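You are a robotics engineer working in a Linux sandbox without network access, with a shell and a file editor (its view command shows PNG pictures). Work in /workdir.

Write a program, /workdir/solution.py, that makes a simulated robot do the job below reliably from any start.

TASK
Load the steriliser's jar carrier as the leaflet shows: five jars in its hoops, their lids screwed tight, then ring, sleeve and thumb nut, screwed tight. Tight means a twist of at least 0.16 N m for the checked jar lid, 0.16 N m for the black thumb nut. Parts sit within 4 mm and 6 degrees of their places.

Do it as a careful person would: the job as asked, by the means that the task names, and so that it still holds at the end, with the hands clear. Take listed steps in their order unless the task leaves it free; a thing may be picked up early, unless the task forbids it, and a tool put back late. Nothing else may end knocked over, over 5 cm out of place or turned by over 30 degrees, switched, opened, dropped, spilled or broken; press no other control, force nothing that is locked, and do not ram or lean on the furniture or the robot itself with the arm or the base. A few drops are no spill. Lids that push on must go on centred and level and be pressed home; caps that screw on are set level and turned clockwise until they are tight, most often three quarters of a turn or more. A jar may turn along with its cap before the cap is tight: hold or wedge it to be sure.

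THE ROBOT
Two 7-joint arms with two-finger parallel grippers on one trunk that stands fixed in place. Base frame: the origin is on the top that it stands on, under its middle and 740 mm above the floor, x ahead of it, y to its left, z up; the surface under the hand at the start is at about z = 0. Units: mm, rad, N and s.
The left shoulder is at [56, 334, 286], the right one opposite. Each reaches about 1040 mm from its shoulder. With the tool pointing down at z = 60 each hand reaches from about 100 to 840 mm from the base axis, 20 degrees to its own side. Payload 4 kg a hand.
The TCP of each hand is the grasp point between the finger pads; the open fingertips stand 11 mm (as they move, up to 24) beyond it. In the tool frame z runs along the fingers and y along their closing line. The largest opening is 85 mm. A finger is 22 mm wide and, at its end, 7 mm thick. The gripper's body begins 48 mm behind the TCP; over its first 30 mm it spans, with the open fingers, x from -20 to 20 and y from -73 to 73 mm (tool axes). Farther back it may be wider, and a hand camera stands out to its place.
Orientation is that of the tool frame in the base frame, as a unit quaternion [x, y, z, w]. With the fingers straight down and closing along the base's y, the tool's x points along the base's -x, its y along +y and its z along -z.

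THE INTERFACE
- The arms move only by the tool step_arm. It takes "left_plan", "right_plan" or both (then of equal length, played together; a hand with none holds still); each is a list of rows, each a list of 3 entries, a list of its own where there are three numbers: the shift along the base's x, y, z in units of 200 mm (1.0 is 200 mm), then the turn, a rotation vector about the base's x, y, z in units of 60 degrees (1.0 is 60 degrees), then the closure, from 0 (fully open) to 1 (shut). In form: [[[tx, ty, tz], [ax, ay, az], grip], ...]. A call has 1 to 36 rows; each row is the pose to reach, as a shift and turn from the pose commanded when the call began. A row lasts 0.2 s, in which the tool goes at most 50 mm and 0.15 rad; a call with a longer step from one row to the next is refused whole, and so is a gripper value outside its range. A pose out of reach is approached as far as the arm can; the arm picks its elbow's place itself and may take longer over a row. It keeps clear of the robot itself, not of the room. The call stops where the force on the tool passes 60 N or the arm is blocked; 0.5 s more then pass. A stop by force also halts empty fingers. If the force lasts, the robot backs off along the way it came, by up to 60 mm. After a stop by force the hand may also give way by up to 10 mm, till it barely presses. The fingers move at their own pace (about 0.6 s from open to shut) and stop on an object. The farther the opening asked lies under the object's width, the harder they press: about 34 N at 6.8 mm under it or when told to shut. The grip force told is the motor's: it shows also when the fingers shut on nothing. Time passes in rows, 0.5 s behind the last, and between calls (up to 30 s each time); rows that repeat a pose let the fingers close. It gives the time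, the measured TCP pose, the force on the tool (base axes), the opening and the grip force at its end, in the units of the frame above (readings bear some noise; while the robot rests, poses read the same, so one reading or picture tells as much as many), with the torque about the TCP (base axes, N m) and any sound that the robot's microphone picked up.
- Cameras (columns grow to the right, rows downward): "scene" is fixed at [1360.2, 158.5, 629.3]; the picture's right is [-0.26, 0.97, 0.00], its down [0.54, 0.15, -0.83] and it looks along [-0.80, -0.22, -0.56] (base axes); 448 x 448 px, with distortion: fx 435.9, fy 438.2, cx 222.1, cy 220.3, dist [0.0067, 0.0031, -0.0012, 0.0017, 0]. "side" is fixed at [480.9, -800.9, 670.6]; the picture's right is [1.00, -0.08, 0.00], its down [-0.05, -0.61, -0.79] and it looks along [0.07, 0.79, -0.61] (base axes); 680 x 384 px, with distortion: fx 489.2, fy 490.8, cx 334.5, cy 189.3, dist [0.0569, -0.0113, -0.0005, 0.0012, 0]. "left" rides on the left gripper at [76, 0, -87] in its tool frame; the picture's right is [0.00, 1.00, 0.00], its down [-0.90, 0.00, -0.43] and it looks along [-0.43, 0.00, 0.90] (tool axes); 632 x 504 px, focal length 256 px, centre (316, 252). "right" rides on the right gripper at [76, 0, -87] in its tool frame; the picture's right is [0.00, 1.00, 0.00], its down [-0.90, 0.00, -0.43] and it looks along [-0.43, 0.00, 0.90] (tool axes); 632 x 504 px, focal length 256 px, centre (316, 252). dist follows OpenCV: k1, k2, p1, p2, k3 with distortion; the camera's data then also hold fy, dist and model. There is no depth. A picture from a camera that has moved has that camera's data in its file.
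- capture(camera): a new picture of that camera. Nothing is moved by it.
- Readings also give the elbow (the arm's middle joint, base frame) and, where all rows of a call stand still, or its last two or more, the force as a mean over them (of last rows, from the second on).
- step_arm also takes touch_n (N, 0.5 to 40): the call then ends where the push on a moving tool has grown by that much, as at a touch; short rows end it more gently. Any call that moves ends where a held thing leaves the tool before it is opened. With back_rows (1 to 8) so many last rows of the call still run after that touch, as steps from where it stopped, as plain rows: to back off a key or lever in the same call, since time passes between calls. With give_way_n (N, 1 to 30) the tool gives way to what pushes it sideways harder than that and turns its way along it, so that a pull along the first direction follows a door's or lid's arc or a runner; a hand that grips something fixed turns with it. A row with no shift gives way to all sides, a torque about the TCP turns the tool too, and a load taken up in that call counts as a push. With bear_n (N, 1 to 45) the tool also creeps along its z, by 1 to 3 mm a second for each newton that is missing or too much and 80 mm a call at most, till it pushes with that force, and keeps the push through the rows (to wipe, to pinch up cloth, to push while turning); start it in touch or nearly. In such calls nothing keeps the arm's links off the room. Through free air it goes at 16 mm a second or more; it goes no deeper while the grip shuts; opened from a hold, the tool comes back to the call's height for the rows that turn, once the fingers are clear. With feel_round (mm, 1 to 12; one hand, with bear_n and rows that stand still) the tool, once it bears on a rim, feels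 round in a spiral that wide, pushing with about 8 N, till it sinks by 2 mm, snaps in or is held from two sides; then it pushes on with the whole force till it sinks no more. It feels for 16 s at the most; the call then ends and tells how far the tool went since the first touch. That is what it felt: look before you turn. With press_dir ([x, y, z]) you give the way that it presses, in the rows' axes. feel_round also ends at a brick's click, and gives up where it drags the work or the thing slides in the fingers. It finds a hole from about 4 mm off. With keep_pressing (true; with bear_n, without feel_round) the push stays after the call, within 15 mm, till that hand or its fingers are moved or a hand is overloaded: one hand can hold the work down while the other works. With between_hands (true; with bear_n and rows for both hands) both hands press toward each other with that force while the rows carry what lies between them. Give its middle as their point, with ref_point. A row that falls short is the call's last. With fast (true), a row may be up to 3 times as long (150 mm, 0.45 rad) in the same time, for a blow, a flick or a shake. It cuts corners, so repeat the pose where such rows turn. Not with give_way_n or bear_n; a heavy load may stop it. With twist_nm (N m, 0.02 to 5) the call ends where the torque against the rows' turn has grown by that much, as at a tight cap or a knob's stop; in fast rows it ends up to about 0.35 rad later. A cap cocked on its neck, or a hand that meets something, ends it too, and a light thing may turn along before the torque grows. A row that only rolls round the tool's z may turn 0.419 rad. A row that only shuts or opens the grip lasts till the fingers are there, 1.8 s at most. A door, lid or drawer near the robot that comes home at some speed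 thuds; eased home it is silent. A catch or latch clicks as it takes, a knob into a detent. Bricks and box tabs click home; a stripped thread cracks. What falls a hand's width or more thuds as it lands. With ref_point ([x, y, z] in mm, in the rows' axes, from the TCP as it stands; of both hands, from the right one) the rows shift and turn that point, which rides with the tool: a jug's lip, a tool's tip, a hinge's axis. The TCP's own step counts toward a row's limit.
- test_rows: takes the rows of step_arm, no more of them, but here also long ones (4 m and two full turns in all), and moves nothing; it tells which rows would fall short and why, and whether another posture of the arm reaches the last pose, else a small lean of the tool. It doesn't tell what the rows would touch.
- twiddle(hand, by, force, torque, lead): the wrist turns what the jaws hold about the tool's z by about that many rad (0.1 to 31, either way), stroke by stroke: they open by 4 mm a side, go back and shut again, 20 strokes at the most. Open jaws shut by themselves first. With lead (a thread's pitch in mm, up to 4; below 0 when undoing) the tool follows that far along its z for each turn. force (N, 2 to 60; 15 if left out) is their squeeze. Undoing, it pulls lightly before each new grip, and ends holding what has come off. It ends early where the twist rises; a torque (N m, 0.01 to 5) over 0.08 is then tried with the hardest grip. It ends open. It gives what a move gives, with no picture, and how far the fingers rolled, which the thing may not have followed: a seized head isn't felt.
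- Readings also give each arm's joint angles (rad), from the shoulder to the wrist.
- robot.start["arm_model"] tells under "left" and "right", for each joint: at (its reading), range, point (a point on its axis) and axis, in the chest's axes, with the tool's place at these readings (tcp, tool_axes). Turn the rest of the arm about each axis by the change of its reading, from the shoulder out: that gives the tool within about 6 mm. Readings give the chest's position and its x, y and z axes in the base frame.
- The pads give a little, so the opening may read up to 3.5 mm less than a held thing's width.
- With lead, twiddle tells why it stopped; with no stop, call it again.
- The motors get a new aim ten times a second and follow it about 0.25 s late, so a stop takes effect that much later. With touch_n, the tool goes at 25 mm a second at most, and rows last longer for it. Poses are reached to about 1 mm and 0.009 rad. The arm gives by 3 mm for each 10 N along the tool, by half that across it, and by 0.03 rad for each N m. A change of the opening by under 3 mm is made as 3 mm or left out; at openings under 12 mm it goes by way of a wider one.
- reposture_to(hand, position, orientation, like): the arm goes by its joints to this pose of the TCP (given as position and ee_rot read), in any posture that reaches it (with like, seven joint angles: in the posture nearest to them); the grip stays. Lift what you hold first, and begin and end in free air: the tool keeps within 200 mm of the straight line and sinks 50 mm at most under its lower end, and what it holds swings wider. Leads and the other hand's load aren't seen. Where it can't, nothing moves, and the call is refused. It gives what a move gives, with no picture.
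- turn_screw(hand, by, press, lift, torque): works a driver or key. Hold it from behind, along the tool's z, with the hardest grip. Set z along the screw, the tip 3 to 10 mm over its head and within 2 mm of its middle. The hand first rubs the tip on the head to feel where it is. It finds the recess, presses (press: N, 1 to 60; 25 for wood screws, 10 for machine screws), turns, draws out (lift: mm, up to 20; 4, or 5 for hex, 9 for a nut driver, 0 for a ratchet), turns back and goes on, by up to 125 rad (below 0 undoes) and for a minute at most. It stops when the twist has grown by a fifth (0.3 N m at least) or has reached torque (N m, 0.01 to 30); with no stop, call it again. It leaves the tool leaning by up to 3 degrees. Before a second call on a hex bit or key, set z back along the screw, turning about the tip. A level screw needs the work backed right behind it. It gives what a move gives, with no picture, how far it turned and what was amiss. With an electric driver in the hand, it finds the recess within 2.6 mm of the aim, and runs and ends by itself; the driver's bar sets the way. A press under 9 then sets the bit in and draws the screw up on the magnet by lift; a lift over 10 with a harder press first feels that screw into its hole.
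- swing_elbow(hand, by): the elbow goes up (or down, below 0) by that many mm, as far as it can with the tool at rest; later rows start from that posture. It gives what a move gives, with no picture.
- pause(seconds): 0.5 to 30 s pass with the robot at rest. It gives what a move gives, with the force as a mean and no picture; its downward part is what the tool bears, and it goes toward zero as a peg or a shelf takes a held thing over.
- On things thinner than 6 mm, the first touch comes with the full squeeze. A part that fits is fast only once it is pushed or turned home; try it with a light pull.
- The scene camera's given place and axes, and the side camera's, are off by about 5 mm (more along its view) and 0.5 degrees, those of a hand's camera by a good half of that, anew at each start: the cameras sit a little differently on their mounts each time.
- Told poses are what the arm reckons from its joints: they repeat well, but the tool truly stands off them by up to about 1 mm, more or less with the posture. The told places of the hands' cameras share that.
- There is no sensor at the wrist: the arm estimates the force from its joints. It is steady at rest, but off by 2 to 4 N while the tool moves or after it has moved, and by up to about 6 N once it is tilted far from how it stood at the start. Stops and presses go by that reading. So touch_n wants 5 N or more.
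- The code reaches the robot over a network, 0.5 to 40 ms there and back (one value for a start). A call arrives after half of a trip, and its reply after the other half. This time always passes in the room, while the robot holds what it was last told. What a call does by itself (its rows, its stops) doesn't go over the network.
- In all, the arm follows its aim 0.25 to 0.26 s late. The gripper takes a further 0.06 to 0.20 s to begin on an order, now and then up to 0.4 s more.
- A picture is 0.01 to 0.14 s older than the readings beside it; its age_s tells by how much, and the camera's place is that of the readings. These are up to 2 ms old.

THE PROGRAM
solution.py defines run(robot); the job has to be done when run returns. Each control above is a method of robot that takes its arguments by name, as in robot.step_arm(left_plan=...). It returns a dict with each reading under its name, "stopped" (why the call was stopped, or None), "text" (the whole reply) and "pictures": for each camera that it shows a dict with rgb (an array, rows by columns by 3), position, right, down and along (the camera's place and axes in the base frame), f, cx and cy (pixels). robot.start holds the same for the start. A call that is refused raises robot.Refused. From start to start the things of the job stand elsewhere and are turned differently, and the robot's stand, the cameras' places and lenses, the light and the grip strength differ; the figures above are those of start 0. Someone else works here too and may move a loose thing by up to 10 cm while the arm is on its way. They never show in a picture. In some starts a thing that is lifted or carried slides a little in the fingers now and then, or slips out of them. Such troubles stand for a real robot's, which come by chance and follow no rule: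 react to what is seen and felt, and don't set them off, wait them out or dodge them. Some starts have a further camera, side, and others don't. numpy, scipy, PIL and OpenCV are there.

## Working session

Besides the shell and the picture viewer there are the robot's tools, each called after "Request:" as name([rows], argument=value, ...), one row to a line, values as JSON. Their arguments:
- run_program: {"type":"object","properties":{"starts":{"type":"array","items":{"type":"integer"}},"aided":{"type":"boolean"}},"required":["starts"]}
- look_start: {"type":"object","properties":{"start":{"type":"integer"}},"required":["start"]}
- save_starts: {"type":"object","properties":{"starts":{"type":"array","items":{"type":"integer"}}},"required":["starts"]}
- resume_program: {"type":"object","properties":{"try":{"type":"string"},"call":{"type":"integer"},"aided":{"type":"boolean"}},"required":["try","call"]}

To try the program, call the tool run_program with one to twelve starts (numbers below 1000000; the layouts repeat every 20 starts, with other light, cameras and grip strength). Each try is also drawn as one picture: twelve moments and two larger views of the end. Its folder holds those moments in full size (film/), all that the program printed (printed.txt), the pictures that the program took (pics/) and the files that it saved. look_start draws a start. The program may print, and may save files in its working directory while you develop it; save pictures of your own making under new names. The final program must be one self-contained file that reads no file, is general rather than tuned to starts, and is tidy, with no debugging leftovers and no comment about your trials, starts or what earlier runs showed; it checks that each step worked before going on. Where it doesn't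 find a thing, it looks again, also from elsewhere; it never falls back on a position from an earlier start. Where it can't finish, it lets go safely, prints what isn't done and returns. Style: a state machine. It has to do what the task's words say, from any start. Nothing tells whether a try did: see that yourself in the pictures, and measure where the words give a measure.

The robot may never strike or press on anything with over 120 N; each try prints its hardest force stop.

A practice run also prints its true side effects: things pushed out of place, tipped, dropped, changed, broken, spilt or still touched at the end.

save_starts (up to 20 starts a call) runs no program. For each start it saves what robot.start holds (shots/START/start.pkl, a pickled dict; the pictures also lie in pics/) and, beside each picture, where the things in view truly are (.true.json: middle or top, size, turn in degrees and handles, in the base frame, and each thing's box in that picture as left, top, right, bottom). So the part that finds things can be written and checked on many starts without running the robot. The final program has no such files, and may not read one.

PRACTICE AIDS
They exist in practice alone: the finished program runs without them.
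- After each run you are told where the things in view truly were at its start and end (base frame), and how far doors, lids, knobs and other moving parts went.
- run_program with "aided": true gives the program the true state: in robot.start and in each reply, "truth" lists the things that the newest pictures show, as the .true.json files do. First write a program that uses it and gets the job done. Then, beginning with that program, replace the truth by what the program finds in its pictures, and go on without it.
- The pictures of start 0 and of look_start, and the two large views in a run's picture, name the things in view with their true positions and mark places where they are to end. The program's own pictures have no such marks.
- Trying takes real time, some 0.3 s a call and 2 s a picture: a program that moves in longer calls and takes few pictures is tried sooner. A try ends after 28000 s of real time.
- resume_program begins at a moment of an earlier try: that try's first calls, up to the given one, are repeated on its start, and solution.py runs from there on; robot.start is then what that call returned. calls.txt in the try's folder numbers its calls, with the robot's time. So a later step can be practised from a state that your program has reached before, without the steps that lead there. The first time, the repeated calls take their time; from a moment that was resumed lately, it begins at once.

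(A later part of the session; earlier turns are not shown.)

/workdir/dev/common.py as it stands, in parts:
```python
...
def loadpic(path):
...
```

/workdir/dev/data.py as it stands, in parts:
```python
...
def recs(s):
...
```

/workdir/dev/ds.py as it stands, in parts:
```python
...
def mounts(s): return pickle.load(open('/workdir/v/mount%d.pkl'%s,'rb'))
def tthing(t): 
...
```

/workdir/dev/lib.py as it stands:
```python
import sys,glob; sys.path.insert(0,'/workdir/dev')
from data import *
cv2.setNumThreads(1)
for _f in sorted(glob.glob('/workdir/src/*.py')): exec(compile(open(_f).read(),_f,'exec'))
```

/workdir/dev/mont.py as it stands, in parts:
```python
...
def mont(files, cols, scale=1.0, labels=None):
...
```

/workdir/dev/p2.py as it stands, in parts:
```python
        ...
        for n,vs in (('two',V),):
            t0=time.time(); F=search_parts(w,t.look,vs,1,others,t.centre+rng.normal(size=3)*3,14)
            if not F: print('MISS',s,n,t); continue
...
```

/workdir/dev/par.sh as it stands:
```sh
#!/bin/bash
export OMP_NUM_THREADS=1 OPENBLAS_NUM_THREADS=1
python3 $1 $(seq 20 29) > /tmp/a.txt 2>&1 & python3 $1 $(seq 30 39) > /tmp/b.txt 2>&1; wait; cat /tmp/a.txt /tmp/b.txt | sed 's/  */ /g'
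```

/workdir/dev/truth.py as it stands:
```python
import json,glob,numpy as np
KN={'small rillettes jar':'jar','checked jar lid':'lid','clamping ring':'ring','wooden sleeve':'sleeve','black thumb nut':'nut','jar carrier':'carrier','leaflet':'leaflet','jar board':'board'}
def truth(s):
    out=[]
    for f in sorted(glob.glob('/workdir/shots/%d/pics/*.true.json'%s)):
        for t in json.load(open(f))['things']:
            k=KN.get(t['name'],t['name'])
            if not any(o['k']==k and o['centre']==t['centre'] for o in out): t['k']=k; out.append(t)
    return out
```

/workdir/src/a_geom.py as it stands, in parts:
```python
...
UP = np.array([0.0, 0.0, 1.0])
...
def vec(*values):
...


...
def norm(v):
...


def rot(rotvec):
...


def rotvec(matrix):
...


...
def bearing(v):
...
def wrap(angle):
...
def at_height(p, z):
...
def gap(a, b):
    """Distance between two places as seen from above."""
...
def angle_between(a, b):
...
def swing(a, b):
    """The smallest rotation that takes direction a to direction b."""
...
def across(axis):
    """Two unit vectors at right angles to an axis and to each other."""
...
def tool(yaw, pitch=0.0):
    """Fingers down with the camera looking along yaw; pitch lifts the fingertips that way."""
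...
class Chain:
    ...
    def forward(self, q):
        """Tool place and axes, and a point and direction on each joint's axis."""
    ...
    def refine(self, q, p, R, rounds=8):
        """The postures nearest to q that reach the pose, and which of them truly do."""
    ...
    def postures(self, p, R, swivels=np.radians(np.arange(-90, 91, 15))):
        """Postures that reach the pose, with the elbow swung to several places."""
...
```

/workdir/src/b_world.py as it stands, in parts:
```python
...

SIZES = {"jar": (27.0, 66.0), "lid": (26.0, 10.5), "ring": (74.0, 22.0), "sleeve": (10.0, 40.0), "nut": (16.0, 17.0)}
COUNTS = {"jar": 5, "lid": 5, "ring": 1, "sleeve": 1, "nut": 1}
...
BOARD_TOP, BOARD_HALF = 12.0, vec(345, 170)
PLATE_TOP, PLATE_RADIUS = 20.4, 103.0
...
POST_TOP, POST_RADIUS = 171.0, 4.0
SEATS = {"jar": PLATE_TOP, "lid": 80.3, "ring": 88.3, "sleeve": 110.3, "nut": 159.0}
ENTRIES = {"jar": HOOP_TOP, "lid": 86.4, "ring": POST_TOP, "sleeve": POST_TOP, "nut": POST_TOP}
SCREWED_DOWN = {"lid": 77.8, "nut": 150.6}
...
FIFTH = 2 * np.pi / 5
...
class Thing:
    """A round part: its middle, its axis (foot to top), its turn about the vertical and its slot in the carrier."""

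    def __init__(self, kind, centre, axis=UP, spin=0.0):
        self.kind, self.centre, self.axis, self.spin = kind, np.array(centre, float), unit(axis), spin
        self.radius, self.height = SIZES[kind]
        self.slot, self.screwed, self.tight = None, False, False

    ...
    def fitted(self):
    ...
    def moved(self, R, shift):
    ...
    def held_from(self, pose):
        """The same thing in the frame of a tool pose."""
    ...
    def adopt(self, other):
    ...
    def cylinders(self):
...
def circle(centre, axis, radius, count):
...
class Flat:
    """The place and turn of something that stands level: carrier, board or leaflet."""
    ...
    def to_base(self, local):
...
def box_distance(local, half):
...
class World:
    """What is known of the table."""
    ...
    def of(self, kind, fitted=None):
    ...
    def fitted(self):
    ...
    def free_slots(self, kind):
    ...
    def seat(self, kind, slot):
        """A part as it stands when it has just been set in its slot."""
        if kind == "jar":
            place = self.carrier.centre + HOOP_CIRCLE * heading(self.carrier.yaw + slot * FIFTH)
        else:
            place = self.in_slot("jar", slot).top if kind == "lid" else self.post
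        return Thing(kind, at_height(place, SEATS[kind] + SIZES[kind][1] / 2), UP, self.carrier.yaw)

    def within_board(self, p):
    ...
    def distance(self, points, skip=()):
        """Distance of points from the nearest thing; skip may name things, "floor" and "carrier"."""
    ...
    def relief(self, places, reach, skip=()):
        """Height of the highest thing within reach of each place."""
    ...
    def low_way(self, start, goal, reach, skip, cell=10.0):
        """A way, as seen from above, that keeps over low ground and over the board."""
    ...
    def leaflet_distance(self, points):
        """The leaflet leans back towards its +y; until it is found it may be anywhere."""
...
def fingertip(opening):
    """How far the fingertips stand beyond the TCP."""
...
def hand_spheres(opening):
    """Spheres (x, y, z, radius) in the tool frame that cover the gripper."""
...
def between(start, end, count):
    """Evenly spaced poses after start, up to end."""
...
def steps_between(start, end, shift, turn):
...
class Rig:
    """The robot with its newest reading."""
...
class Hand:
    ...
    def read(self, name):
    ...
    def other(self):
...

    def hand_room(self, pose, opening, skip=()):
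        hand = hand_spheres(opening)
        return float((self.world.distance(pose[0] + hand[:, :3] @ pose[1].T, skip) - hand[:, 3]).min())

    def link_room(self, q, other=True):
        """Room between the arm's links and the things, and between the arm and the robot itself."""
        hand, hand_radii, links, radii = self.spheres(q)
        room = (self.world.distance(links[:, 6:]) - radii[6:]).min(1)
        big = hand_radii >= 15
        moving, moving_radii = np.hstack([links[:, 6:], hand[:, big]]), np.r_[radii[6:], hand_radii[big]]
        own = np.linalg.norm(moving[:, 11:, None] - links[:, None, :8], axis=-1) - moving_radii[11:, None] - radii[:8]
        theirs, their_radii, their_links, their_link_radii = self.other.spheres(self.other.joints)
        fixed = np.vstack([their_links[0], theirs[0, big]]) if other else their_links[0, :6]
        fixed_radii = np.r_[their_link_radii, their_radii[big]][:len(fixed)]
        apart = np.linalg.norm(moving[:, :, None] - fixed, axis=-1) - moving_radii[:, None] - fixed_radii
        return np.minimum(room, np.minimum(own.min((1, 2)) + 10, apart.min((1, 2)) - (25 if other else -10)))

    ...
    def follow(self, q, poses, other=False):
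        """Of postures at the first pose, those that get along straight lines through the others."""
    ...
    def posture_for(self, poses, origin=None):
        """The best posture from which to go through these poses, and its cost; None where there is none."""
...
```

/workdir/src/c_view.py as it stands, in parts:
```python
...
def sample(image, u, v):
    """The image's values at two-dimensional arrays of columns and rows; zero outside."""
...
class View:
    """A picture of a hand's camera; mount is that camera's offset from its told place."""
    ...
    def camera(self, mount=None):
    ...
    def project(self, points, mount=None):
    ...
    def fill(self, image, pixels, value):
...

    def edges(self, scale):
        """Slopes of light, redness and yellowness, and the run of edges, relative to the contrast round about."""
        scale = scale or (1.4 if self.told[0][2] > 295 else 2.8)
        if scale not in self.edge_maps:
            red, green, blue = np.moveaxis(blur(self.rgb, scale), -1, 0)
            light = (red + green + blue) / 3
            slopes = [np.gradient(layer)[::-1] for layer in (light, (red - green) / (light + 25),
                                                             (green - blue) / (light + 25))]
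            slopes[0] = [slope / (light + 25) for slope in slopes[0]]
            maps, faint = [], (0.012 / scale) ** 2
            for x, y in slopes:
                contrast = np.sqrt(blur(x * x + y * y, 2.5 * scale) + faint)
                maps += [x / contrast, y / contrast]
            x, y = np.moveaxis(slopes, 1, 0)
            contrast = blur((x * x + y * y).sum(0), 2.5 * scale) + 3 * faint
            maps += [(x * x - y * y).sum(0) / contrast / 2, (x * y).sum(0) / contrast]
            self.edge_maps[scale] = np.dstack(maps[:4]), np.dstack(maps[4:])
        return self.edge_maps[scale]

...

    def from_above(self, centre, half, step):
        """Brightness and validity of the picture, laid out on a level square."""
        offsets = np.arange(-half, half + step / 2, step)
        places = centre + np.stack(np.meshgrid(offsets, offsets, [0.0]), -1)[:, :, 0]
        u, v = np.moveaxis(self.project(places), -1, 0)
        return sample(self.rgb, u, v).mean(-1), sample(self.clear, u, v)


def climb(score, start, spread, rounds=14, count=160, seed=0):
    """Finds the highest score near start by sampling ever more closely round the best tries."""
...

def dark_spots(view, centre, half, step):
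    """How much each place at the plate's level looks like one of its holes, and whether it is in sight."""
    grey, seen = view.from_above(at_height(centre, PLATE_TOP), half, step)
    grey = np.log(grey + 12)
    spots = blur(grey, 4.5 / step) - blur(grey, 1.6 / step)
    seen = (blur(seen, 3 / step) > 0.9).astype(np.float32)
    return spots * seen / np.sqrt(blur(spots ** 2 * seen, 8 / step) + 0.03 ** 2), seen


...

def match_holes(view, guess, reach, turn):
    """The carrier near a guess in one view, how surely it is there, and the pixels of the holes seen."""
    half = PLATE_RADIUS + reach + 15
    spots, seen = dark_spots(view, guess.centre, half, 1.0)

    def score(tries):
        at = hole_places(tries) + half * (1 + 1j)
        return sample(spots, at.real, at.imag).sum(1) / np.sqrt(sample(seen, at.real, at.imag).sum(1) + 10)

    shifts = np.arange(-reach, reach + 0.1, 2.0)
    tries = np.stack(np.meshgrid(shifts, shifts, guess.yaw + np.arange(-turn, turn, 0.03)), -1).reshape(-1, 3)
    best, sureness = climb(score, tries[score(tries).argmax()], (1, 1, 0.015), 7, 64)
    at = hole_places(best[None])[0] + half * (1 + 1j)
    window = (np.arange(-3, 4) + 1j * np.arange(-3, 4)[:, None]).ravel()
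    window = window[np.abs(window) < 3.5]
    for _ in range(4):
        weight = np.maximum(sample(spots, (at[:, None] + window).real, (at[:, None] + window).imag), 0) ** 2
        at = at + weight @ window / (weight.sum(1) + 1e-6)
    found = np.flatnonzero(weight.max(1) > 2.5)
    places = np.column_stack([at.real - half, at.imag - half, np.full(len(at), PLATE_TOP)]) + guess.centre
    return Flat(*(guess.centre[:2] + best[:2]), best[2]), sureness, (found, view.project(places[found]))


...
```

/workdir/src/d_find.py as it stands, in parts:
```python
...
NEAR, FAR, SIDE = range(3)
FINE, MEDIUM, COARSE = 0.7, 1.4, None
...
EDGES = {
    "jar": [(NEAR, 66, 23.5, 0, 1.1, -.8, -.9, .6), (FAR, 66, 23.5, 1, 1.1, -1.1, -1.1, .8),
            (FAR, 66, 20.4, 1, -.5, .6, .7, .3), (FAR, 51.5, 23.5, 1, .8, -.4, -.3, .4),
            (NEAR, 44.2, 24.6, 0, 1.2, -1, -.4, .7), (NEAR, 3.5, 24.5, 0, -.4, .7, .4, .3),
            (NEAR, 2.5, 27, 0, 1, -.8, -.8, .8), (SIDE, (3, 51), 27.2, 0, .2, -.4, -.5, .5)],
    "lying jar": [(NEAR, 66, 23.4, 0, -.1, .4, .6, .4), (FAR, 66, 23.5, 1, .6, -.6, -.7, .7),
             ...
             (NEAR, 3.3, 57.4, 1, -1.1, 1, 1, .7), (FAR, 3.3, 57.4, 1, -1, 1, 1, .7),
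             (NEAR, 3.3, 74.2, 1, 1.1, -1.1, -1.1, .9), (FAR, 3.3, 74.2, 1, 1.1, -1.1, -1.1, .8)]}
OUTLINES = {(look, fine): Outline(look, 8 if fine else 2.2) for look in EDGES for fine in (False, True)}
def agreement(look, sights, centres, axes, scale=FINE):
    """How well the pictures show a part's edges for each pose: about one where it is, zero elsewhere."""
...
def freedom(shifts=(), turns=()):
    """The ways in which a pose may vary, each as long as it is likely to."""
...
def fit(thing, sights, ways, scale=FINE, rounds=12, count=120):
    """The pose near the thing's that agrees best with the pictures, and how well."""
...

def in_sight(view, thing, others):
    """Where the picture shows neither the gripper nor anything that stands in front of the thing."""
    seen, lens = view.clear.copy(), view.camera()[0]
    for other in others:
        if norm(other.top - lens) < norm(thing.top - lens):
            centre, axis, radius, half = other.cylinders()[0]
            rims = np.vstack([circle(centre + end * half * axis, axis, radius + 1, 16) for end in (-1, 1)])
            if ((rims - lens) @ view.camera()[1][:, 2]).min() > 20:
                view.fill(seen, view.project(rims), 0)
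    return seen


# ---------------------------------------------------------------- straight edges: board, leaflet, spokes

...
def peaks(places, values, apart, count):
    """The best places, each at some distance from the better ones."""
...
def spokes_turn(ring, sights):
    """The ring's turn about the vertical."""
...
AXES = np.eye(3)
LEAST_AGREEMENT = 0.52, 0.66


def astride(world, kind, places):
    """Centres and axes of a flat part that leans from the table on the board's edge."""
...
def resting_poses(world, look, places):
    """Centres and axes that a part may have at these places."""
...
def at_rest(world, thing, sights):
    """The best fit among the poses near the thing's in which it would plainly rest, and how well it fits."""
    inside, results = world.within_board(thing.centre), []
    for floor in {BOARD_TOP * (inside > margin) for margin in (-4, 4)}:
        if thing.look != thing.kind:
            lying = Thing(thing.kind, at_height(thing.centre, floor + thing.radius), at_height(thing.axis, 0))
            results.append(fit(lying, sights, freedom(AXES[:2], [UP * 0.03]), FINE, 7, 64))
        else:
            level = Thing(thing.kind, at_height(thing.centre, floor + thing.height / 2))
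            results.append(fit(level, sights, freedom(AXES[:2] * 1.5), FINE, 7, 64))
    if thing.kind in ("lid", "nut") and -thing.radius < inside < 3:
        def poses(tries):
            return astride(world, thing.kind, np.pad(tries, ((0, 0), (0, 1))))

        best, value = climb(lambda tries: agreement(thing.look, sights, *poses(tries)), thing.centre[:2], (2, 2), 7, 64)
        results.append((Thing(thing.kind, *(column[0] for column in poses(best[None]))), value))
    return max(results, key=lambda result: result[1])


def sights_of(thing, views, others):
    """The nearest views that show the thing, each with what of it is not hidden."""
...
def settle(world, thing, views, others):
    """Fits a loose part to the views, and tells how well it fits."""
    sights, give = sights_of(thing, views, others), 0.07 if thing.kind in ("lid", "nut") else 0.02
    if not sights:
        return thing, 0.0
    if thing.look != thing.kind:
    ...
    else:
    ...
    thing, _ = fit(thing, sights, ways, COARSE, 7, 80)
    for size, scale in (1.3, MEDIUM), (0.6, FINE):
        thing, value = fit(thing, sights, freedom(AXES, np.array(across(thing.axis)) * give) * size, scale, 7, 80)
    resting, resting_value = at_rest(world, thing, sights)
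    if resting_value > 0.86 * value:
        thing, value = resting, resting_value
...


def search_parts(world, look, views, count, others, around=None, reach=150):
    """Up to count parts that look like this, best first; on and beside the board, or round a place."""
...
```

View /workdir/v/m.png

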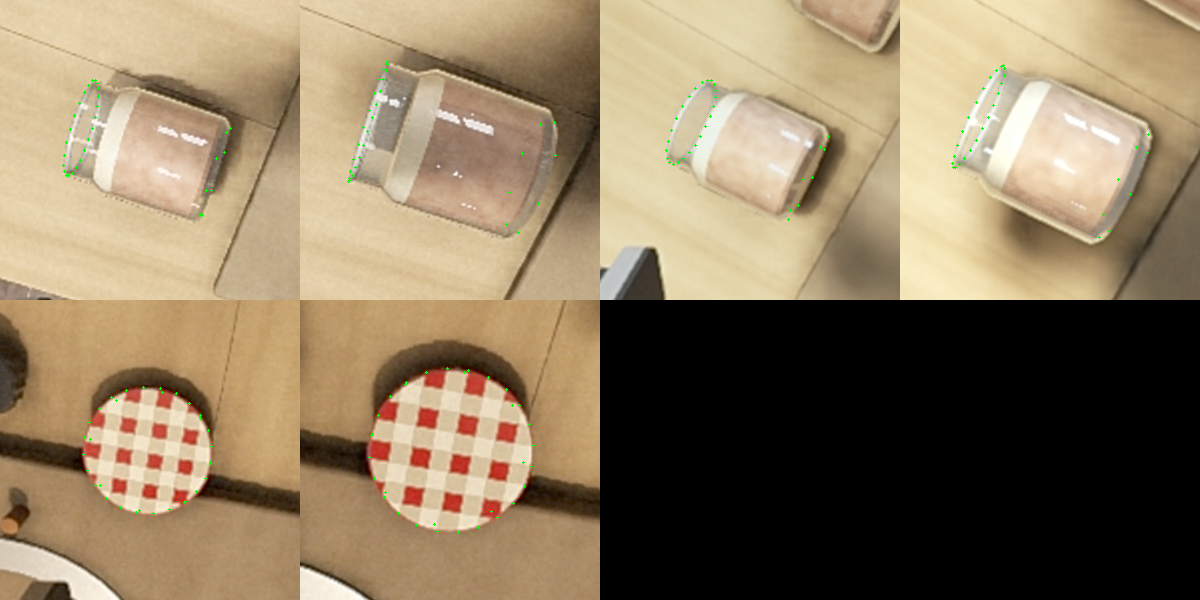

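```bash
cd /workdir && python3 - <<'EOF'
p='src/d_find.py'; s=open(p).read()
s=s.replace('''            results.append(fit(lying, sights, freedom(AXES[:2], [UP * 0.03]), FINE, 7, 64))''','''            results.append(refit(lying, sights, freedom(AXES[:2] * 1.5, [UP * 0.03])))''')
s=s.replace('''            results.append(fit(level, sights, freedom(AXES[:2] * 1.5), FINE, 7, 64))''','''            results.append(refit(level, sights, freedom(AXES[:2] * 2.5)))''')
s=s.replace('''    for size, scale in (1.3, MEDIUM), (0.6, FINE):
        thing, value = fit(thing, sights, freedom(AXES, np.array(across(thing.axis)) * give) * size, scale, 7, 80)
''','''    thing, value = refit(thing, sights, freedom(AXES * 1.3, np.array(across(thing.axis)) * 1.3 * give))
''')
s=s.replace('resting_value > 0.86 * value','resting_value > 0.76 * value')
s=s.replace('''def in_sight(''','''def refit(thing, sights, ways):
    """Fits to blurred edges first and then to sharp ones."""
    rounds = 4 + len(ways)
    return fit(fit(thing, sights, ways, MEDIUM, rounds, 80)[0], sights, 0.45 * ways, FINE, rounds, 80)


def in_sight(''',1)
open(p,'w').write(s)
EOF
dev/par.sh dev/p2.py | grep -v "lying jar 90"
cat > src/e_plan.py <<'EOF'


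# ---------------------------------------------------------------- planning how a part is taken and carried

# Height of the grip above the part's foot, how far the fingertips pass that, and the opening on the way in.
GRIPS = {"jar": (46, 8, 75), "lid": (6, 4, 66), "ring": (18, 4, 45), "sleeve": (26, 4, 40), "nut": (9, 4, 50)}
STROKE = 0.6
CLEARANCE = 7.0


def grasp_pose(world, thing, R):
    """The tool's pose, with these axes, in which the pads lie on the thing; None where there is no room."""
    level, overlap, opening = GRIPS[thing.kind]
    lean = -float(R[:, 0] @ thing.axis)
    corner = np.clip(25 * lean, -7, 7) if thing.flat else 0
    if not thing.flat:
        level += (thing.height / 2 - level) * abs(lean)
    p = thing.foot + level * thing.axis - R @ (corner, 0, fingertip(thing.grip_width) - overlap)
    for lift in np.arange(0, 3.1, 0.5):
        pose = p + lift * (thing.axis if thing.flat else UP), R
        if min(room(world, [pose], opening)[0], room(world, [pose], thing.grip_width, [thing])[0]) > 1.4:
            return pose
    return None


def room(world, poses, opening, skip=()):
    """The gripper's distance from the nearest thing in each pose."""
    hand = hand_spheres(opening)
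    points = np.array([p + hand[:, :3] @ R.T for p, R in poses])
    return (world.distance(points, skip) - hand[:, 3]).min(1)


def looking_poses(pose, side):
    """Two poses on the way to a grasp from which the thing is measured."""
    p, R = pose
    return [(p - 110 * R[:, 2] + 45 * side * R[:, 1], R), (p - 55 * R[:, 2], R)]


def turned(pose, angle, about):
    """A tool pose turned about the vertical through a place."""
    return about + rot(angle * UP) @ (pose[0] - about), rot(angle * UP) @ pose[1]


def thinned(poses, shift=28.0, turn=0.14):
    """Evenly paced poses along the same path, which start and end slowly."""
    dense = [p for a, b in zip(poses, poses[1:]) for p in between(a, b, steps_between(a, b, shift / 7, turn / 7))]
    kept = [poses[0]]
    for i, (pose, after) in enumerate(zip(dense, dense[1:])):
        ease = min(1, 0.35 + min(i, len(dense) - i) / 20)
        if steps_between(kept[-1], after, shift * ease, turn) > 1:
            kept.append(pose)
    return kept[1:] + [poses[-1]]


class Carry:
    """The ways of taking a held thing to a goal, just above what lies between, so that a slip does no harm."""

    def __init__(self, world, load, goal, fitting):
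        self.world, self.load, self.goal, self.fitting = world, load, goal, fitting
        self.reach = load.radius if load.look == load.kind else math.hypot(load.radius, load.height / 2)
        self.way = None

    def endings(self, start, held):
        """Turns about the vertical, the best first, each with the poses that set the thing down."""
        goal, kind, thing = self.goal, self.goal.kind, held.moved(start[1], start[0])
        righting = swing(thing.axis, UP if goal.tilt < 0.1 else at_height(thing.axis, 0))
        if goal.tilt > 0.1:
            turns = wrap(bearing(goal.axis) - bearing(thing.axis)) + np.pi * np.arange(-1, 2)
        elif kind == "ring" and self.fitting:
            turns = (goal.spin - thing.spin) % FIFTH + FIFTH * np.arange(-4, 4)
        else:
            turns = np.radians(np.arange(-240, 241, 15))
        skip = [self.load, "floor"] + [t for t in self.world.fitted() if kind == "lid" and t.slot == goal.slot]
        skip += ["carrier"] * (self.fitting and ENTRIES[kind] == POST_TOP)
        options = []
        for turn in turns:
            R = rot(turn * UP) @ righting @ start[1]
            poses = [(goal.centre - R @ held.centre, R)]
            if self.fitting and kind in SCREWED_DOWN:
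                poses += [turned(poses[0], angle, goal.centre) for angle in (STROKE, -STROKE)]
            free = room(self.world, poses, goal.grip_width + 10, skip).min()
            if free > 2 and room(self.world, poses[:1], goal.grip_width, [self.load] + skip[2:])[0] > -1:
                options.append((0.4 * abs(turn) + 0.4 * max(12 - free, 0), turn, righting, poses))
        return [option[1:] for option in sorted(options, key=lambda option: option[0])]

    def path(self, start, held, turn, righting):
        """Poses from the start to just above the goal, and by how much the hand's size made them higher."""
        world, shell = self.world, held.shell()
        if self.way is None:
            self.way = world.low_way(start[0] + start[1] @ held.centre, self.goal.centre,
                                     max(self.reach, held.grip_width / 2 + 14) + 6, [self.load])
        along = np.r_[0, np.linalg.norm(np.diff(self.way, axis=0), axis=1).cumsum()]
        share = np.linspace(0, 1, int(max(along[-1] / 10, (abs(turn) + norm(rotvec(righting))) / 0.07)) + 2)
        axes = [rot(turn * k * UP) @ rot(rotvec(righting) * k) @ start[1] for k in np.clip(share * 1.15, 0, 1)]
        places = np.column_stack([np.interp(share * along[-1], along, w) for w in (*self.way.T, 0 * along)])
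        ground = world.relief(places, self.reach + 6, [self.load])
        ground += np.where(ground > BOARD_TOP, 3, 0)
        places -= [R @ held.centre for R in axes]
        lowest = places[:, 2] = ground + CLEARANCE - [(shell @ R[2]).min() for R in axes]
        for _ in range(30):
            tight = room(world, list(zip(places, axes)), held.grip_width, [self.load]) < 4
            if not tight.any():
                break
            places[tight, 2] += 8
        raised = (places[:, 2] - lowest).max()
        apart = np.abs(share[:, None] - share) * max(along[-1], 40)
        places[:, 2] = (places[:, 2] - 2.5 * np.maximum(apart - 10, 0)).max(1)
        return thinned([start, (at_height(start[0], places[0, 2]), start[1]), *zip(places, axes)]), raised

    def options(self, hand, start, held, most_raised, count):
        """Paths that end within the arm's reach, each with the poses that follow it."""
        for turn, righting, ending in self.endings(start, held):
            if hand.posture_for(ending)[0] is None:
                continue
            path, raised = self.path(start, held, turn, righting)
            if raised <= most_raised:
                yield path, ending
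            count -= 1
            if not count:
                return


class Transfer:
    """One part's way from where it is to a goal: its slot in the carrier, or a free place on the board."""

    def __init__(self, hand, thing, goal, pose, side, posture):
        self.hand, self.thing, self.goal, self.pose, self.side, self.posture = hand, thing, goal, pose, side, posture


class Planner:
    """Chooses hand, grasp and path. What cannot be fitted straight from above is first stood on the board."""

    def __init__(self, rig):
        self.rig, self.world = rig, rig.world

    def plan(self, things, hands):
        """The transfer to be made next with one of these things, or None."""
        things = sorted(things, key=lambda thing: gap(thing.centre, self.world.carrier.centre))
        for most_raised in 17, 70, 240:
            for planner in self.fitting, self.standing, self.laying:
                for thing in things:
                    transfer = planner(thing, hands, most_raised)
                    if transfer:
                        return transfer
        return None

    def fitting(self, thing, hands, most_raised):
        if thing.tilt > 0.07:
            return None
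        goals = [self.world.seat(thing.kind, slot) for slot in self.world.free_slots(thing.kind)]
        goals.sort(key=lambda goal: gap(goal.centre, self.world.leaflet.centre) if thing.kind == "jar"
                   else gap(goal.centre, thing.centre))
        return self.transfer(thing, hands, [0], goals, most_raised, lambda goal: True)

    def standing(self, thing, hands, most_raised):
        goals = (Thing(thing.kind, spot + UP * thing.height / 2) for spot in self.spots(thing))
        leans = [45, -45, 60, -60, 72, -72] if thing.look != thing.kind else [0, 15, -15, 30, -30, 45, -45, 60, -60]
        return self.transfer(thing, hands, leans, list(goals), most_raised,
                             lambda goal: self.leads_on(thing, goal, self.fitting, most_raised))

    def laying(self, thing, hands, most_raised):
        if thing.look == thing.kind:
            return None
        goals = [Thing(thing.kind, spot + UP * thing.radius, way * np.cross(UP, spot - hands[0].chain.shoulder))
                 for spot in self.spots(thing) for way in (1, -1)]
        return self.transfer(thing, hands, [90, -90, 105, -105, 120, -120, 135, -135], goals, most_raised,
                             lambda goal: self.leads_on(thing, goal, self.standing, most_raised))

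    def leads_on(self, thing, goal, planner, most_raised):
        """Whether the next transfer could be planned with the thing at this goal."""
        present = Thing(thing.kind, thing.centre, thing.axis, thing.spin)
        thing.adopt(goal)
        try:
            return planner(thing, self.rig.hands, most_raised) is not None
        finally:
            thing.adopt(present)

    def spots(self, thing, count=5):
        """Free places on the board within easy reach, the handiest first."""
        world = self.world
        local = np.stack(np.meshgrid(*(np.arange(-h, h, 10.0) for h in BOARD_HALF), [BOARD_TOP]), -1).reshape(-1, 3)
        places, inside = world.board.to_base(local), -box_distance(local[:, :2], BOARD_HALF)
        size = thing.radius if thing.look == thing.kind else thing.height / 2 + 10
        free = np.min([world.distance(places + UP * z, [thing, "floor"]) for z in (5, 40)], axis=0) - size
        reach = np.min([np.abs(np.linalg.norm(places[:, :2] - hand.chain.shoulder[:2], axis=1) - 490)
                        for hand in self.rig.hands], axis=0)
        cost = (np.linalg.norm(places - thing.centre, axis=1) + 5 * np.maximum(55 - free, 0)
                + 5 * np.maximum(size + 40 - inside, 0) + 4 * np.maximum(reach - 150, 0)
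                + 2 * np.maximum(130 - world.leaflet_distance(places), 0))
        return peaks(places, np.where((free > 14) & (inside > size + 8), -cost, -np.inf), 70, count)

    def grasps(self, hand, thing, lean):
        """Grasps of the thing that the hand can reach, the best first."""
        if thing.tilt < 0.07:
            yaws = np.radians(np.arange(0, 360, 15))
        else:
            yaws = bearing(thing.axis) + np.radians([0, 180, 15, -15, 165, 195] + [35, -35, 145, 215] * thing.flat)
        found, opening = [], GRIPS[thing.kind][2]
        for yaw in yaws:
            R = swing(UP, thing.axis) @ tool(yaw, math.radians(lean))
            pose = grasp_pose(self.world, thing, R) if R[2, 2] < -0.3 else None
            if pose is None or not len(hand.chain.postures(*pose)):
                continue
            for side in 1, -1:
                poses = looking_poses(pose, side)
                cost = hand.posture_for(poses + [pose])[1] if room(self.world, poses, opening).min() > 8 else math.inf
                if cost < math.inf:
                    free = room(self.world, [pose], opening, [thing, "floor"])[0]
                    found.append((cost + 0.4 * max(14 - free, 0) + 6 * abs(R[2, 1]), pose, side))
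                    break
        return [grasp[1:] for grasp in sorted(found, key=lambda grasp: grasp[0])]

    def transfer(self, thing, hands, leans, goals, most_raised, leads_on):
        carries = [Carry(self.world, thing, goal, goal.fitted) for goal in goals]
        for lean in leans:
            for hand in sorted(hands, key=lambda hand: abs(gap(hand.chain.shoulder, thing.centre) - 450)):
                grasps = self.grasps(hand, thing, lean)
                for carry in list(carries):
                    for pose, side in grasps[:3] + grasps[3::3]:
                        posture = self.posture(hand, carry, pose, side, most_raised)
                        if posture is None:
                            continue
                        if leads_on(carry.goal):
                            return Transfer(hand, thing, carry.goal, pose, side, posture)
                        carries.remove(carry)
                        break
        return None

    @staticmethod
    def posture(hand, carry, pose, side, most_raised):
        """The posture at the first look from which the whole transfer can be made, or None."""
        for path, ending in carry.options(hand, pose, carry.load.held_from(pose), most_raised, 4):
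            posture = hand.posture_for(looking_poses(pose, side) + [pose] + path[1::2] + ending)[0]
            if posture is not None:
                return posture
        return None
EOF
python3 - <<'EOF'
p='/workdir/src/b_world.py'; s=open(p).read()
s=s.replace('''        return Thing(kind, at_height(place, SEATS[kind] + SIZES[kind][1] / 2), UP, self.carrier.yaw)
''','''        return Thing(kind, at_height(place, SEATS[kind] + SIZES[kind][1] / 2), UP, self.carrier.yaw, slot)
''').replace('def __init__(self, kind, centre, axis=UP, spin=0.0):','def __init__(self, kind, centre, axis=UP, spin=0.0, slot=None):').replace('self.slot, self.screwed, self.tight = None, False, False','self.slot, self.screwed, self.tight = slot, False, False')
a=s.index('    def hand_room('); b=s.index('    def link_room(')
s=s[:a]+s[b:]
open(p,'w').write(s)
EOF
cat > dev/q1.py <<'EOF'
exec(open('/workdir/dev/ds.py').read())
from truth import truth
import types
def setq(H,q,w=None):
    p,R,_,_=H.chain.forward(q); r=dict(H.rig.reading); r[H.side+'_position']=p[0]; r[H.side+'_ee_rot']=Rotation.from_matrix(R[0]).as_quat(); r[H.side+'_joint angles']=np.array(q)
    if w is not None: r[H.side+'_gripper_width']=w
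    H.rig.reading=r; H.aim=H.pose
def make(s):
    w=World(); T=truth(s)
    for t in T:
        f=Flat(*t['centre'][:2],np.radians(t['yaw']))
        if t['k']=='leaflet': w.leaflet=f
        if t['k']=='board': w.board=f; w.pegs=[f.to_base((320,10,0))]
        if t['k']=='carrier': f.yaw+=np.pi/2; w.carrier=f; w.post=f.centre
    for t in T:
        if t['k'] in SIZES:
            th=tthing(t); th.spin=np.radians(t['yaw']+90)
            if t['tilt']>60:
                if th.axis@w.board.centre>th.axis@th.centre: th.axis=-th.axis
                th.centre[2]=th.radius
            elif t['tilt']>3: c,a=astride(w,th.kind,th.centre[None]); th.centre,th.axis=c[0],a[0]
            else: th.centre[2]=(12 if t['foot_top_z'][0]>6 else 0)+th.height/2
            w.things.append(th)
    rig=Rig(types.SimpleNamespace(start=pickle.load(open('/workdir/shots/%d/start.pkl'%s,'rb'))),w)
    for H,sg in zip(rig.hands,(1,-1)): H.parkq=H.posture_for([(vec(300,sg*520,400),tool(-sg*0.6))])[0]; setq(H,H.parkq)
    return w,rig
if __name__=='__main__':
  for s in map(int,sys.argv[1:]):
    s%=20; w,rig=make(s); P=Planner(rig); line='%d:'%s; T0=time.time()
    for kind in SIZES:
        while w.free_slots(kind):
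            t0=time.time(); tr=P.plan(w.of(kind,False),rig.hands)
            if tr is None: line+=' NOPLAN %s'%w.of(kind,False); break
            H=tr.hand; c=Carry(w,tr.thing,tr.goal,tr.goal.fitted); held=tr.thing.held_from(tr.pose); ok=None
            q=H.chain.refine(tr.posture,*tr.pose,20)[0]
            for mr in (17,70,240):
                ok=next(((p,e) for p,e in c.options(H,tr.pose,held,mr,12) if len(H.follow(q,[tr.pose]+p[1::2]+e)[0])),None)
                if ok: break
            lean=np.degrees(angle_between(tr.pose[1][:,2],-tr.thing.axis))
            line+=' %s%s%s'%(kind[0],H.side[0].upper(),'' if tr.goal.fitted else '(%s%.0f)'%('stand' if tr.goal.tilt<.1 else 'lay',lean))+('' if mr==17 else '^%d'%mr)+('' if ok else '!!')+('[%.0fs]'%(time.time()-t0) if time.time()-t0>8 else '')
            tr.thing.adopt(tr.goal); tr.thing.slot=tr.goal.slot
        if w.free_slots(kind): break
    print(line,'%.0fs'%(time.time()-T0),flush=True)
EOF
timeout 560 dev/par.sh dev/q1.py
```

```text
OFF 20 two nut 24 [-1.7 1.1 4.2] 8 30 0.75
jar two 49 mean [0.25 0. 0. 1.07 0. 0.15] max [0.57 0. 0. 0. ] min 0.92
lid tilted two 5 mean [0.13 0.21 0.99 0.94 0. 0.16] max [0.2 0.49 2.04 0. ] min 0.74
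lid two 45 mean [0.26 0.25 0. 1.04 0. 0.14] max [0.56 0.25 0. 0. ] min 0.82
lying jar two 1 mean [0.68 1.27 0.38 1.23 0. 0.27] max [0.68 1.27 0.38 0. ] min 1.23
lying sleeve two 1 mean [1.44 0.8 2.51 0.91 0. 0.2 ] max [1.44 0.8 2.51 0. ] min 0.91
nut tilted two 1 mean [2.08 4.19 8.05 0.75 0. 0.2 ] max [2.08 4.19 8.05 0. ] min 0.75
nut two 9 mean [0.29 0. 0. 1.1 0. 0.18] max [0.73 0. 0. 0. ] min 0.96
ring two 10 mean [0.32 0. 0. 1.16 0.43 0.14] max [0.69 0. 0. 1.17] min 0.93
sleeve two 9 mean [0.28 0. 0. 1.13 0. 0.19] max [0.67 0. 0. 0. ] min 0.69
OFF 31 two nut 21 [-2.2 1.4 4.1] 11 30 0.9
MISS 37 two jar at (523.0, -184.0, 45.0), tilted 0 deg
jar two 44 mean [0.21 0. 0. 1.09 0. 0.15] max [0.66 0. 0. 0. ] min 0.88
lid tilted two 8 mean [0.38 0.33 0.93 1. 0. 0.16] max [0.76 0.87 1.88 0. ] min 0.87
lid two 42 mean [0.28 0.25 0. 1.05 0. 0.14] max [0.77 0.25 0. 0. ] min 0.87
lying jar two 5 mean [ 0.37 0.65 71.81 1.25 0. 0.3 ] max [ 0.72 1.2 178.89 0. ] min 1.16
lying sleeve two 1 mean [0.36 0.15 0.37 0.91 0. 0.2 ] max [0.36 0.15 0.37 0. ] min 0.91
nut tilted two 1 mean [ 2.59 4.05 10.55 0.9 0. 0.19] max [ 2.59 4.05 10.55 0. ] min 0.9
nut two 9 mean [0.37 0. 0. 1.08 0. 0.18] max [0.93 0. 0. 0. ] min 0.88
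ring two 10 mean [0.19 0. 0. 1.15 0.19 0.14] max [0.38 0. 0. 0.6 ] min 0.97
sleeve two 9 mean [0.32 0. 0. 1.18 0. 0.19] max [0.66 0. 0. 0. ] min 0.89
0: jL jR jR jL jR lR lR lL lR(stand30) lL lL(stand15) lL rL sL(stand30) sL nL(stand15) nL 11s
1: jR jR jR jL jR lR lR lL lL(stand15) lR lL(stand45)^70[9s] lR(stand0) lR rL sL(lay135) sL(stand45) sL nL(stand15) nL 28s
2: jR jR jR jR jR lR lL lL lL(stand0)[14s] lR lL(stand0) lR rL sL nL 34s
3: jR jR jR jR jR lR lR lR(stand15) lR lL(stand15) lL lL(stand15) lL rL sL nL(stand30) nL 8s
4: jR jL jR jL jR lR lR lR lL lR(stand15) lR rL sL(stand15) sL nL(stand15) nL 8s
5: jR jL jR jL jR lR lR lR lR lL(stand15) lR rL sL nL(stand30) nL 10s
6: jR jR jR jR jR lR lR lL lL lL(stand0) lL rL sL nL 14s
7: jL jR jR jL jR lR lR lL lR lL rL sL nL(stand15) nL 6s
8: jR jR jL jL jR(stand45) jR lR lL lR lL(stand15) lR lL(stand30) lL rL sL nL 8s
9: jR jR jR(stand15) jR jR(stand15) jR jR(stand30) jR lR lL lL lL lL(stand0) lR rR sR nL 13s
10: jL jR jR jR jL(lay90) jL(stand45) jL lR lR lR(stand15) lR lL(stand15) lR lL(stand15) lR rL sL(lay90) sL(stand45) sL nL 15s
11: jR jL jL jR jL lR lR lL lR(stand15) lR lL(stand30) lR rL sL nL(stand45) nL 8s
12: jR jR jR jR jR lR lL lL lL lR(stand30) lR rL sL nL 11s
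13: jR jR jR jR jR lL lL lL lL lR(stand15) lR rL sL nL 7s
14: jL jL jL jR jR lR lR lR lL lL(stand15) lR rL sL(stand15) sL nL(stand30) nL 8s
15: jR jR jR jR jR lL lL lL lR(stand30) lR lR(stand30) lR rL sL nL 7s
16: jR jL jL jR jR(lay90) jR(stand45) jR lR lR lL lL lL(stand15) lL rL sL(stand15) sL nL(stand30) nL 10s
17: jR jR jL jR jR(stand72) jR lR lR lR(stand15) lR lL(stand30) lL lL(stand30) lL rL sL(stand15) sL nL 11s
18: jL jR jL jL(lay90) jL(stand45) jL jR(lay90) jR(stand45) jR lR lR lR lL(stand15) lL lL(stand15) lL rL sL nL(stand30) nL 11s
19: jL jR jL jR jR(stand15) jR lR lR lR lR(stand15) lR lL(stand60) lL rL sL(stand15) sL nL 11s
```

```bash
cd /workdir && cat dev/e2.py | head -40; cat > dev/v1.py <<'EOF'
exec(open('/workdir/dev/ds.py').read())
ims=[]
for s in (20,22,23,27,30,33,36,39):
    M=mounts(s); R=[r for r in recs(s) if r['t']=='calib'][:2]
    for r in R:
        v=View(loadpic(r['path']),M[r['cam']],85); t=[t for t in r['truth'] if t['k']=='carrier'][0]
        c=match_holes(v,Flat(*t['centre'][:2],np.radians(t['yaw']+90)),4,0.05)[0]; P=at_height(c.centre,171)
        u=v.project(P); z=4; half=24; A=np.array([[z,0,-(u[0]-half)*z],[0,z,-(u[1]-half)*z]],float)
        im=cv2.warpAffine(v.rgb[:,:,::-1].astype(np.uint8),A,(2*half*z,)*2,flags=cv2.INTER_CUBIC)
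        for q in v.project(circle(P,UP,4,10)): cv2.circle(im,tuple((A[:,:2]@q+A[:,2]).round().astype(int)),1,(0,0,255),-1)
        ims.append(im)
cv2.imwrite('/workdir/v/m.png',mont(ims,8))
EOF
python3 dev/v1.py
```

```text
# refine true poses with all views, then accumulate responses around each edge
exec(open('/workdir/dev/ds.py').read())
PF='/workdir/v/poses_%d.pkl'
I=np.eye(3); DZ=np.arange(-2,2.1,0.5); DR=np.arange(-1.5,1.6,0.25)
for s in map(int,sys.argv[1:]):
    R=[r for r in recs(s) if r['cam'] in('left','right')]; M=mounts(s); V=[View(loadpic(r['path']),M[r['cam']],85) for r in R]
    P=pickle.load(open(PF%s,'rb')) if os.path.exists(PF%s) else {}
    things={}
    for r,v in zip(R,V):
        for t in r['truth']:
            if t['k'] in SIZES:
                key=(t['k'],*t['centre']); e=things.setdefault(key,[tthing(t),[]])
                e[1].append((v,[tthing(o) for o in r['truth'] if o is not t and o['k'] in SIZES]))
    acc={}
    for key,(t,vs) in things.items():
        vs.sort(key=lambda a:norm(a[0].camera()[0]-t.centre))
        S=[(v,in_sight(v,t,o)) for v,o in vs]
        S=[(v,m) for v,m in S if sample(m,*v.project(t.centre)[:,None,None])[0,0]>0.5][:10]
        if not S: continue
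        if t.true_tilt>1:
            if t.true_tilt>60: pass
            elif key in P: t.centre,t.axis=P[key][:2]
            else:
                a=np.radians(np.arange(0,360,4)); tl=np.radians(t.true_tilt); ax=np.column_stack([np.sin(tl)*np.cos(a),np.sin(tl)*np.sin(a),np.cos(tl)+0*a])
                t.axis=ax[agreement(t.kind,S[:5],np.tile(t.centre,(90,1)),ax).argmax()]
            f,sc=fit(t,S[:5],freedom(I*0.7,np.array(across(t.axis))*0.02),rounds=8,count=64)
        else: f,sc=fit(t,S[:5],freedom(I[:2]*0.8),rounds=6,count=48)
        P[key]=(f.centre,f.axis,sc,t.true_tilt,t.look)
        for j,(arc,z,r,end,*w) in enumerate(EDGES[t.look]):
            EDGES['x '+t.kind]=[(arc,z,r,end,1,0,0,0)]; o=Outline('x '+t.kind,4); n0=o.table.shape[1]; o.table=np.tile(o.table,len(DZ)*len(DR)); o.table[0]+=np.repeat(DZ,n0*len(DR)); o.table[1]+=np.tile(np.repeat(DR,n0),len(DZ))
            for v,m in S:
                p,tg=o.pieces(v,f.centre[None],f.axis[None]); n=len(DZ)*len(DR)
                ff,l=v.along_edges(p.reshape(3,n,-1),tg.reshape(3,n,-1),0.7,m)
                a=acc.setdefault((t.look,j),np.zeros((5,n))); a[:4]+=(np.array(ff)*l).sum(-1); a[4]+=l.sum(-1)
    pickle.dump(P,open(PF%s,'wb')); pickle.dump(acc,open('/workdir/v/acc_%d.pkl'%s,'wb'))
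```

View /workdir/v/m.png

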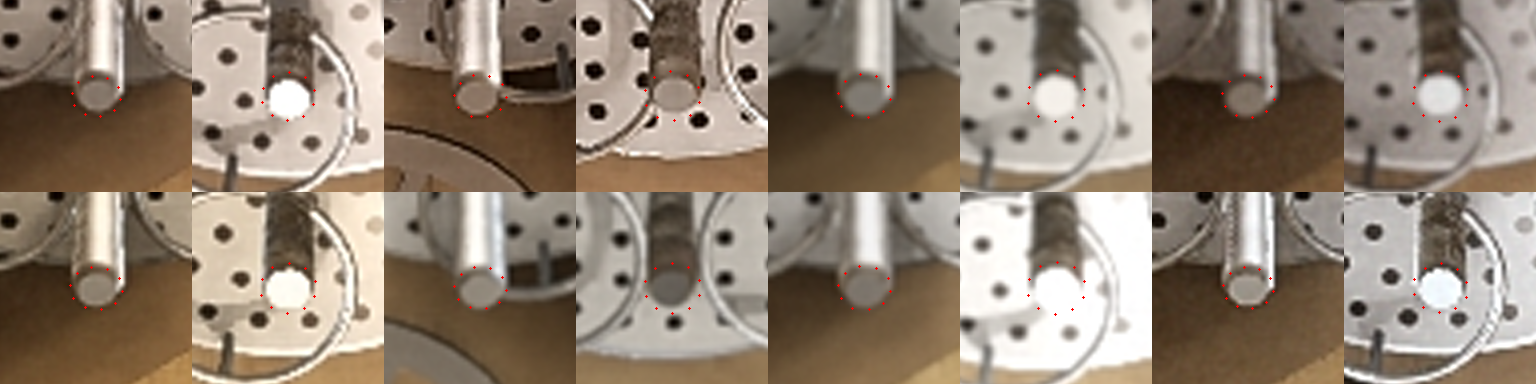

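```bash
cd /workdir && python3 - <<'EOF'
p='src/b_world.py'; s=open(p).read()
s=s.replace('''SIZES = {"jar": (27.0, 66.0), "lid": (26.0, 10.5), "ring": (74.0, 22.0), "sleeve": (10.0, 40.0), "nut": (16.0, 17.0)}''','''SIZES = {"jar": (27.0, 66.0), "lid": (26.0, 10.5), "ring": (74.0, 22.0), "sleeve": (10.0, 40.0), "nut": (16.0, 17.0),
         "post": (4.0, 20.0)}''')
open(p,'w').write(s)
p='src/d_find.py'; s=open(p).read()
s=s.replace('''             (NEAR, 3.3, 74.2, 1, 1.1, -1.1, -1.1, .9), (FAR, 3.3, 74.2, 1, 1.1, -1.1, -1.1, .8)]}''','''             (NEAR, 3.3, 74.2, 1, 1.1, -1.1, -1.1, .9), (FAR, 3.3, 74.2, 1, 1.1, -1.1, -1.1, .8)],
    "post": [(NEAR, 19.7, 3.3, 1, 0, 0, 0, .6), (FAR, 19.7, 3.3, 1, 0, 0, 0, .6), (SIDE, (0, 18), 4, 0, 0, 0, 0, .5)]}''')
s=s.replace('''    if thing.kind in ("lid", "nut") and -thing.radius < inside < 3:
        def poses''','''    if thing.kind == "lid" and -thing.radius < inside < 3:
        def poses''')
s=s.replace('''    if resting_value > 0.76 * value:''','''    if resting_value > (0.96 if thing.kind == "nut" and thing.tilt > 0.2 else 0.76) * value:''')
a=s.index('def search_parts(')
s=s[:a]+'''def candidates(world, look, views, count, others, places):
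    """Fits of parts that look like this at the likeliest of the places, each with how well it fits."""
    kind = look.split()[-1]
    centres, axes = resting_poses(world, look, places)
    sights = [(view, view.clear) for view in views]
    values = np.concatenate([agreement(look, sights, centres[i:i + 4000], axes[i:i + 4000], COARSE)
                             for i in range(0, len(centres), 4000)])
    guesses = [Thing(kind, pose[:3], pose[3:])
               for pose in peaks(np.hstack([centres, axes]), values, 0.8 * SIZES[kind][0] + 6, count)]
    if look == "lying jar":
        guesses += [Thing(kind, guess.centre + shift * guess.axis, -guess.axis) for guess in guesses
                    for shift in (-6, 6)]
    return [settle(world, guess, views, others) for guess in guesses]


def free_places(world, kind, step, others, around, reach):
    """A grid of places on and beside the board, or round a place, that nothing else takes up."""
    half = (540, 290) if around is None else (reach, reach)
    places = np.stack(np.meshgrid(*(np.arange(-h, h, step) for h in half), [0.0]), -1).reshape(-1, 3)
    places = world.board.to_base(places + (0, 20, 0)) if around is None else places + at_height(around, 0)
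    free = (world.leaflet_distance(places + UP * 10) > 0) & (places[:, 0] > 40)
    for centre, radius in [(world.carrier.centre, PLATE_RADIUS)] + [(t.centre, t.radius) for t in others]:
        free &= np.linalg.norm(places[:, :2] - centre[:2], axis=1) > radius + 0.5 * min(SIZES[kind])
    return places[free]


def search_parts(world, kind, views, count, others, around=None, reach=0):
    """Up to count loose parts of a kind, the surest first."""
    fits, kept = [], []
    for look, coarser, least in (kind, 1.0, 0.52), ("lying " + kind, 1.4, 0.66):
        places = free_places(world, kind, coarser * (3 if SIZES[kind][0] < 20 else 4), others, around, reach)
        if look in EDGES and len(places) and sum(margin > 0.3 for _, margin in fits) < count:
            found = candidates(world, look, views, count + (3 if around is None else 1), others, places)
            fits = [(thing, value - least) for thing, value in found] + fits
    for thing, margin in sorted(fits, key=lambda result: -result[1]):
        if margin > 0 and all(gap(thing.centre, other.centre) > 1.3 * other.radius for other in kept):
            thing.value=margin
            kept.append(thing)
    return kept[:count]


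def measure_fitted(world, thing, views):
    """Fits a part that sits in the carrier to the views, and tells how well it fits."""
    sights = sights_of(thing, views, [other for other in world.fitted() if other.kind != "ring"])
    if not sights:
        return thing, 0.0
    level = Thing(thing.kind, thing.centre, UP, thing.spin)
    found, value = refit(level, sights, freedom(AXES * vec(1.6, 1.6, 1.2)))
    if thing.kind == "ring":
        found.spin = spokes_turn(found, sights)
    return found, value


def measure_post(world, views):
    """Where the post's top is, and how well that fits."""
    post = Thing("post", at_height(world.carrier.centre, POST_TOP - SIZES["post"][1] / 2))
    found, value = fit(post, [(view, view.clear) for view in views], freedom(AXES[:2] * 1.2))
    return at_height(found.centre, 0), value


def measure_held(thing, view, R):
    """Fits a thing between the pads, where it can only slide and pivot, and tells how well it fits."""
    ways = freedom([2 * R[:, 0], 0.3 * R[:, 1], 2.5 * R[:, 2]], [0.05 * R[:, 1]])
    sights = [(view, view.clear)]
    found, value = refit(fit(thing, sights, 1.5 * ways, COARSE, 8, 80)[0], sights, ways)
    near, near_value = refit(thing, sights, 0.3 * ways)
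    if near_value > 0.85 * value:
        found, value = near, near_value
    if thing.kind == "ring":
        found.spin = spokes_turn(found, sights)
    return found, value
'''
s=s.replace('LEAST_AGREEMENT = 0.52, 0.66\n','')
a=s.index('def in_sight('); b=s.index('# ---------------------------------------------------------------- straight edges')
s=s[:a]+'''def in_sight(view, thing, others):
    """Where the picture shows neither the gripper nor anything that stands in front of the thing."""
    lens = view.camera()[0]
    return view.beside([other for other in others if other is not thing
                        and norm(other.top - lens) < norm(thing.top - lens)])


'''+s[b:]
open(p,'w').write(s)
p='src/c_view.py'; s=open(p).read()
s=s.replace('''    def edges(self, scale):''','''    def beside(self, things):
        """One where the picture shows neither the gripper nor one of these things."""
        seen, (lens, axes) = self.clear.copy(), self.camera()
        for thing in things:
            centre, axis, radius, half = thing.cylinders()[0]
            rims = np.vstack([circle(centre + end * half * axis, axis, radius + 1, 16) for end in (-1, 1)])
            if ((rims - lens) @ axes[:, 2]).min() > 20:
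                self.fill(seen, self.project(rims), 0)
        return seen

    def edges(self, scale):''',1)
s=s.replace('def from_above(self, centre, half, step):','def from_above(self, centre, half, step, hiding):').replace('sample(self.clear, u, v)\n\n\ndef climb','sample(self.beside(hiding), u, v)\n\n\ndef climb')
s=s.replace('def dark_spots(view, centre, half, step):','def dark_spots(view, centre, half, step, hiding=()):').replace('PLATE_TOP), half, step)','PLATE_TOP), half, step, hiding)')
s=s.replace('def match_holes(view, guess, reach, turn):','def match_holes(view, guess, reach, turn, hiding=()):').replace('dark_spots(view, guess.centre, half, 1.0)','dark_spots(view, guess.centre, half, 1.0, hiding)')
open(p,'w').write(s)
EOF
cat > dev/v2.py <<'EOF'
exec(open('/workdir/dev/ds.py').read())
o=[]
for s in map(int,sys.argv[1:]):
    M=mounts(s)
    for h in M:
        R=[r for r in recs(s) if r['t']=='calib' and r['cam']==h][:2]; V=[View(loadpic(r['path']),M[r['cam']],85) for r in R]; t=[t for t in R[0]['truth'] if t['k']=='carrier'][0]
        c=match_holes(V[0],Flat(*t['centre'][:2],np.radians(t['yaw']+90)),4,0.05)[0]; w=World(); w.carrier=Flat(*(c.centre[:2]+np.random.normal(size=2)),0)
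        p,v=measure_post(w,V); o.append((gap(p,c.centre),v,gap(c.centre,t['centre'])))
print(np.array(o).T)
EOF
dev/par.sh dev/v2.py; sed -i 's/F=search_parts(w,t.look,vs/F=search_parts(w,t.kind,vs/' dev/p2.py;  dev/par.sh dev/p2.py | grep -E "OFF|MISS"
```

```text
[[0.77 0.34 0.88 0.49 0.84 0.5 0.75 0.42 1.11 0.18 0.96 1.08 0.55 0.4 0.39 0.45 0.32 0.89 0.52 0.37]
 [0.37 0.56 0.28 0.49 0.47 0.43 0.42 0.48 0.37 0.45 0.43 0.4 0.41 0.41 0.29 0.48 0.37 0.48 0.34 0.24]
 [0.78 0.77 0.67 1.55 1.75 2.39 0.45 1.15 0.61 0.56 1.7 2.01 0.54 0.55 0.94 0.83 1.33 1.76 0.04 0.82]]
[[0.43 0.67 0.87 0.43 0.58 0.34 0.74 0.08 0.98 0.23 0.48 0.62 0.42 0.18 0.25 0.28 0.85 0.5 0.72 0.41]
 [0.39 0.54 0.3 0.61 0.49 0.41 0.56 0.52 0.33 0.44 0.45 0.45 0.43 0.47 0.27 0.45 0.34 0.49 0.31 0.55]
 [1.49 0.85 0.87 1.38 0.36 0.75 1.01 0.86 1.56 0.33 1.39 0.53 0.4 1.31 0.51 2.06 0.34 0.82 0.41 0.56]]
OFF 20 two nut 24 [-0.9 1.1 2.1] 7 24 0.36
OFF 37 two lying jar 90 [0. 0.2 1.1] 179 90 0.5
MISS 37 two jar at (523.0, -184.0, 45.0), tilted 0 deg
OFF 38 two lying jar 90 [0.2 0.7 1.2] 179 90 0.62
```

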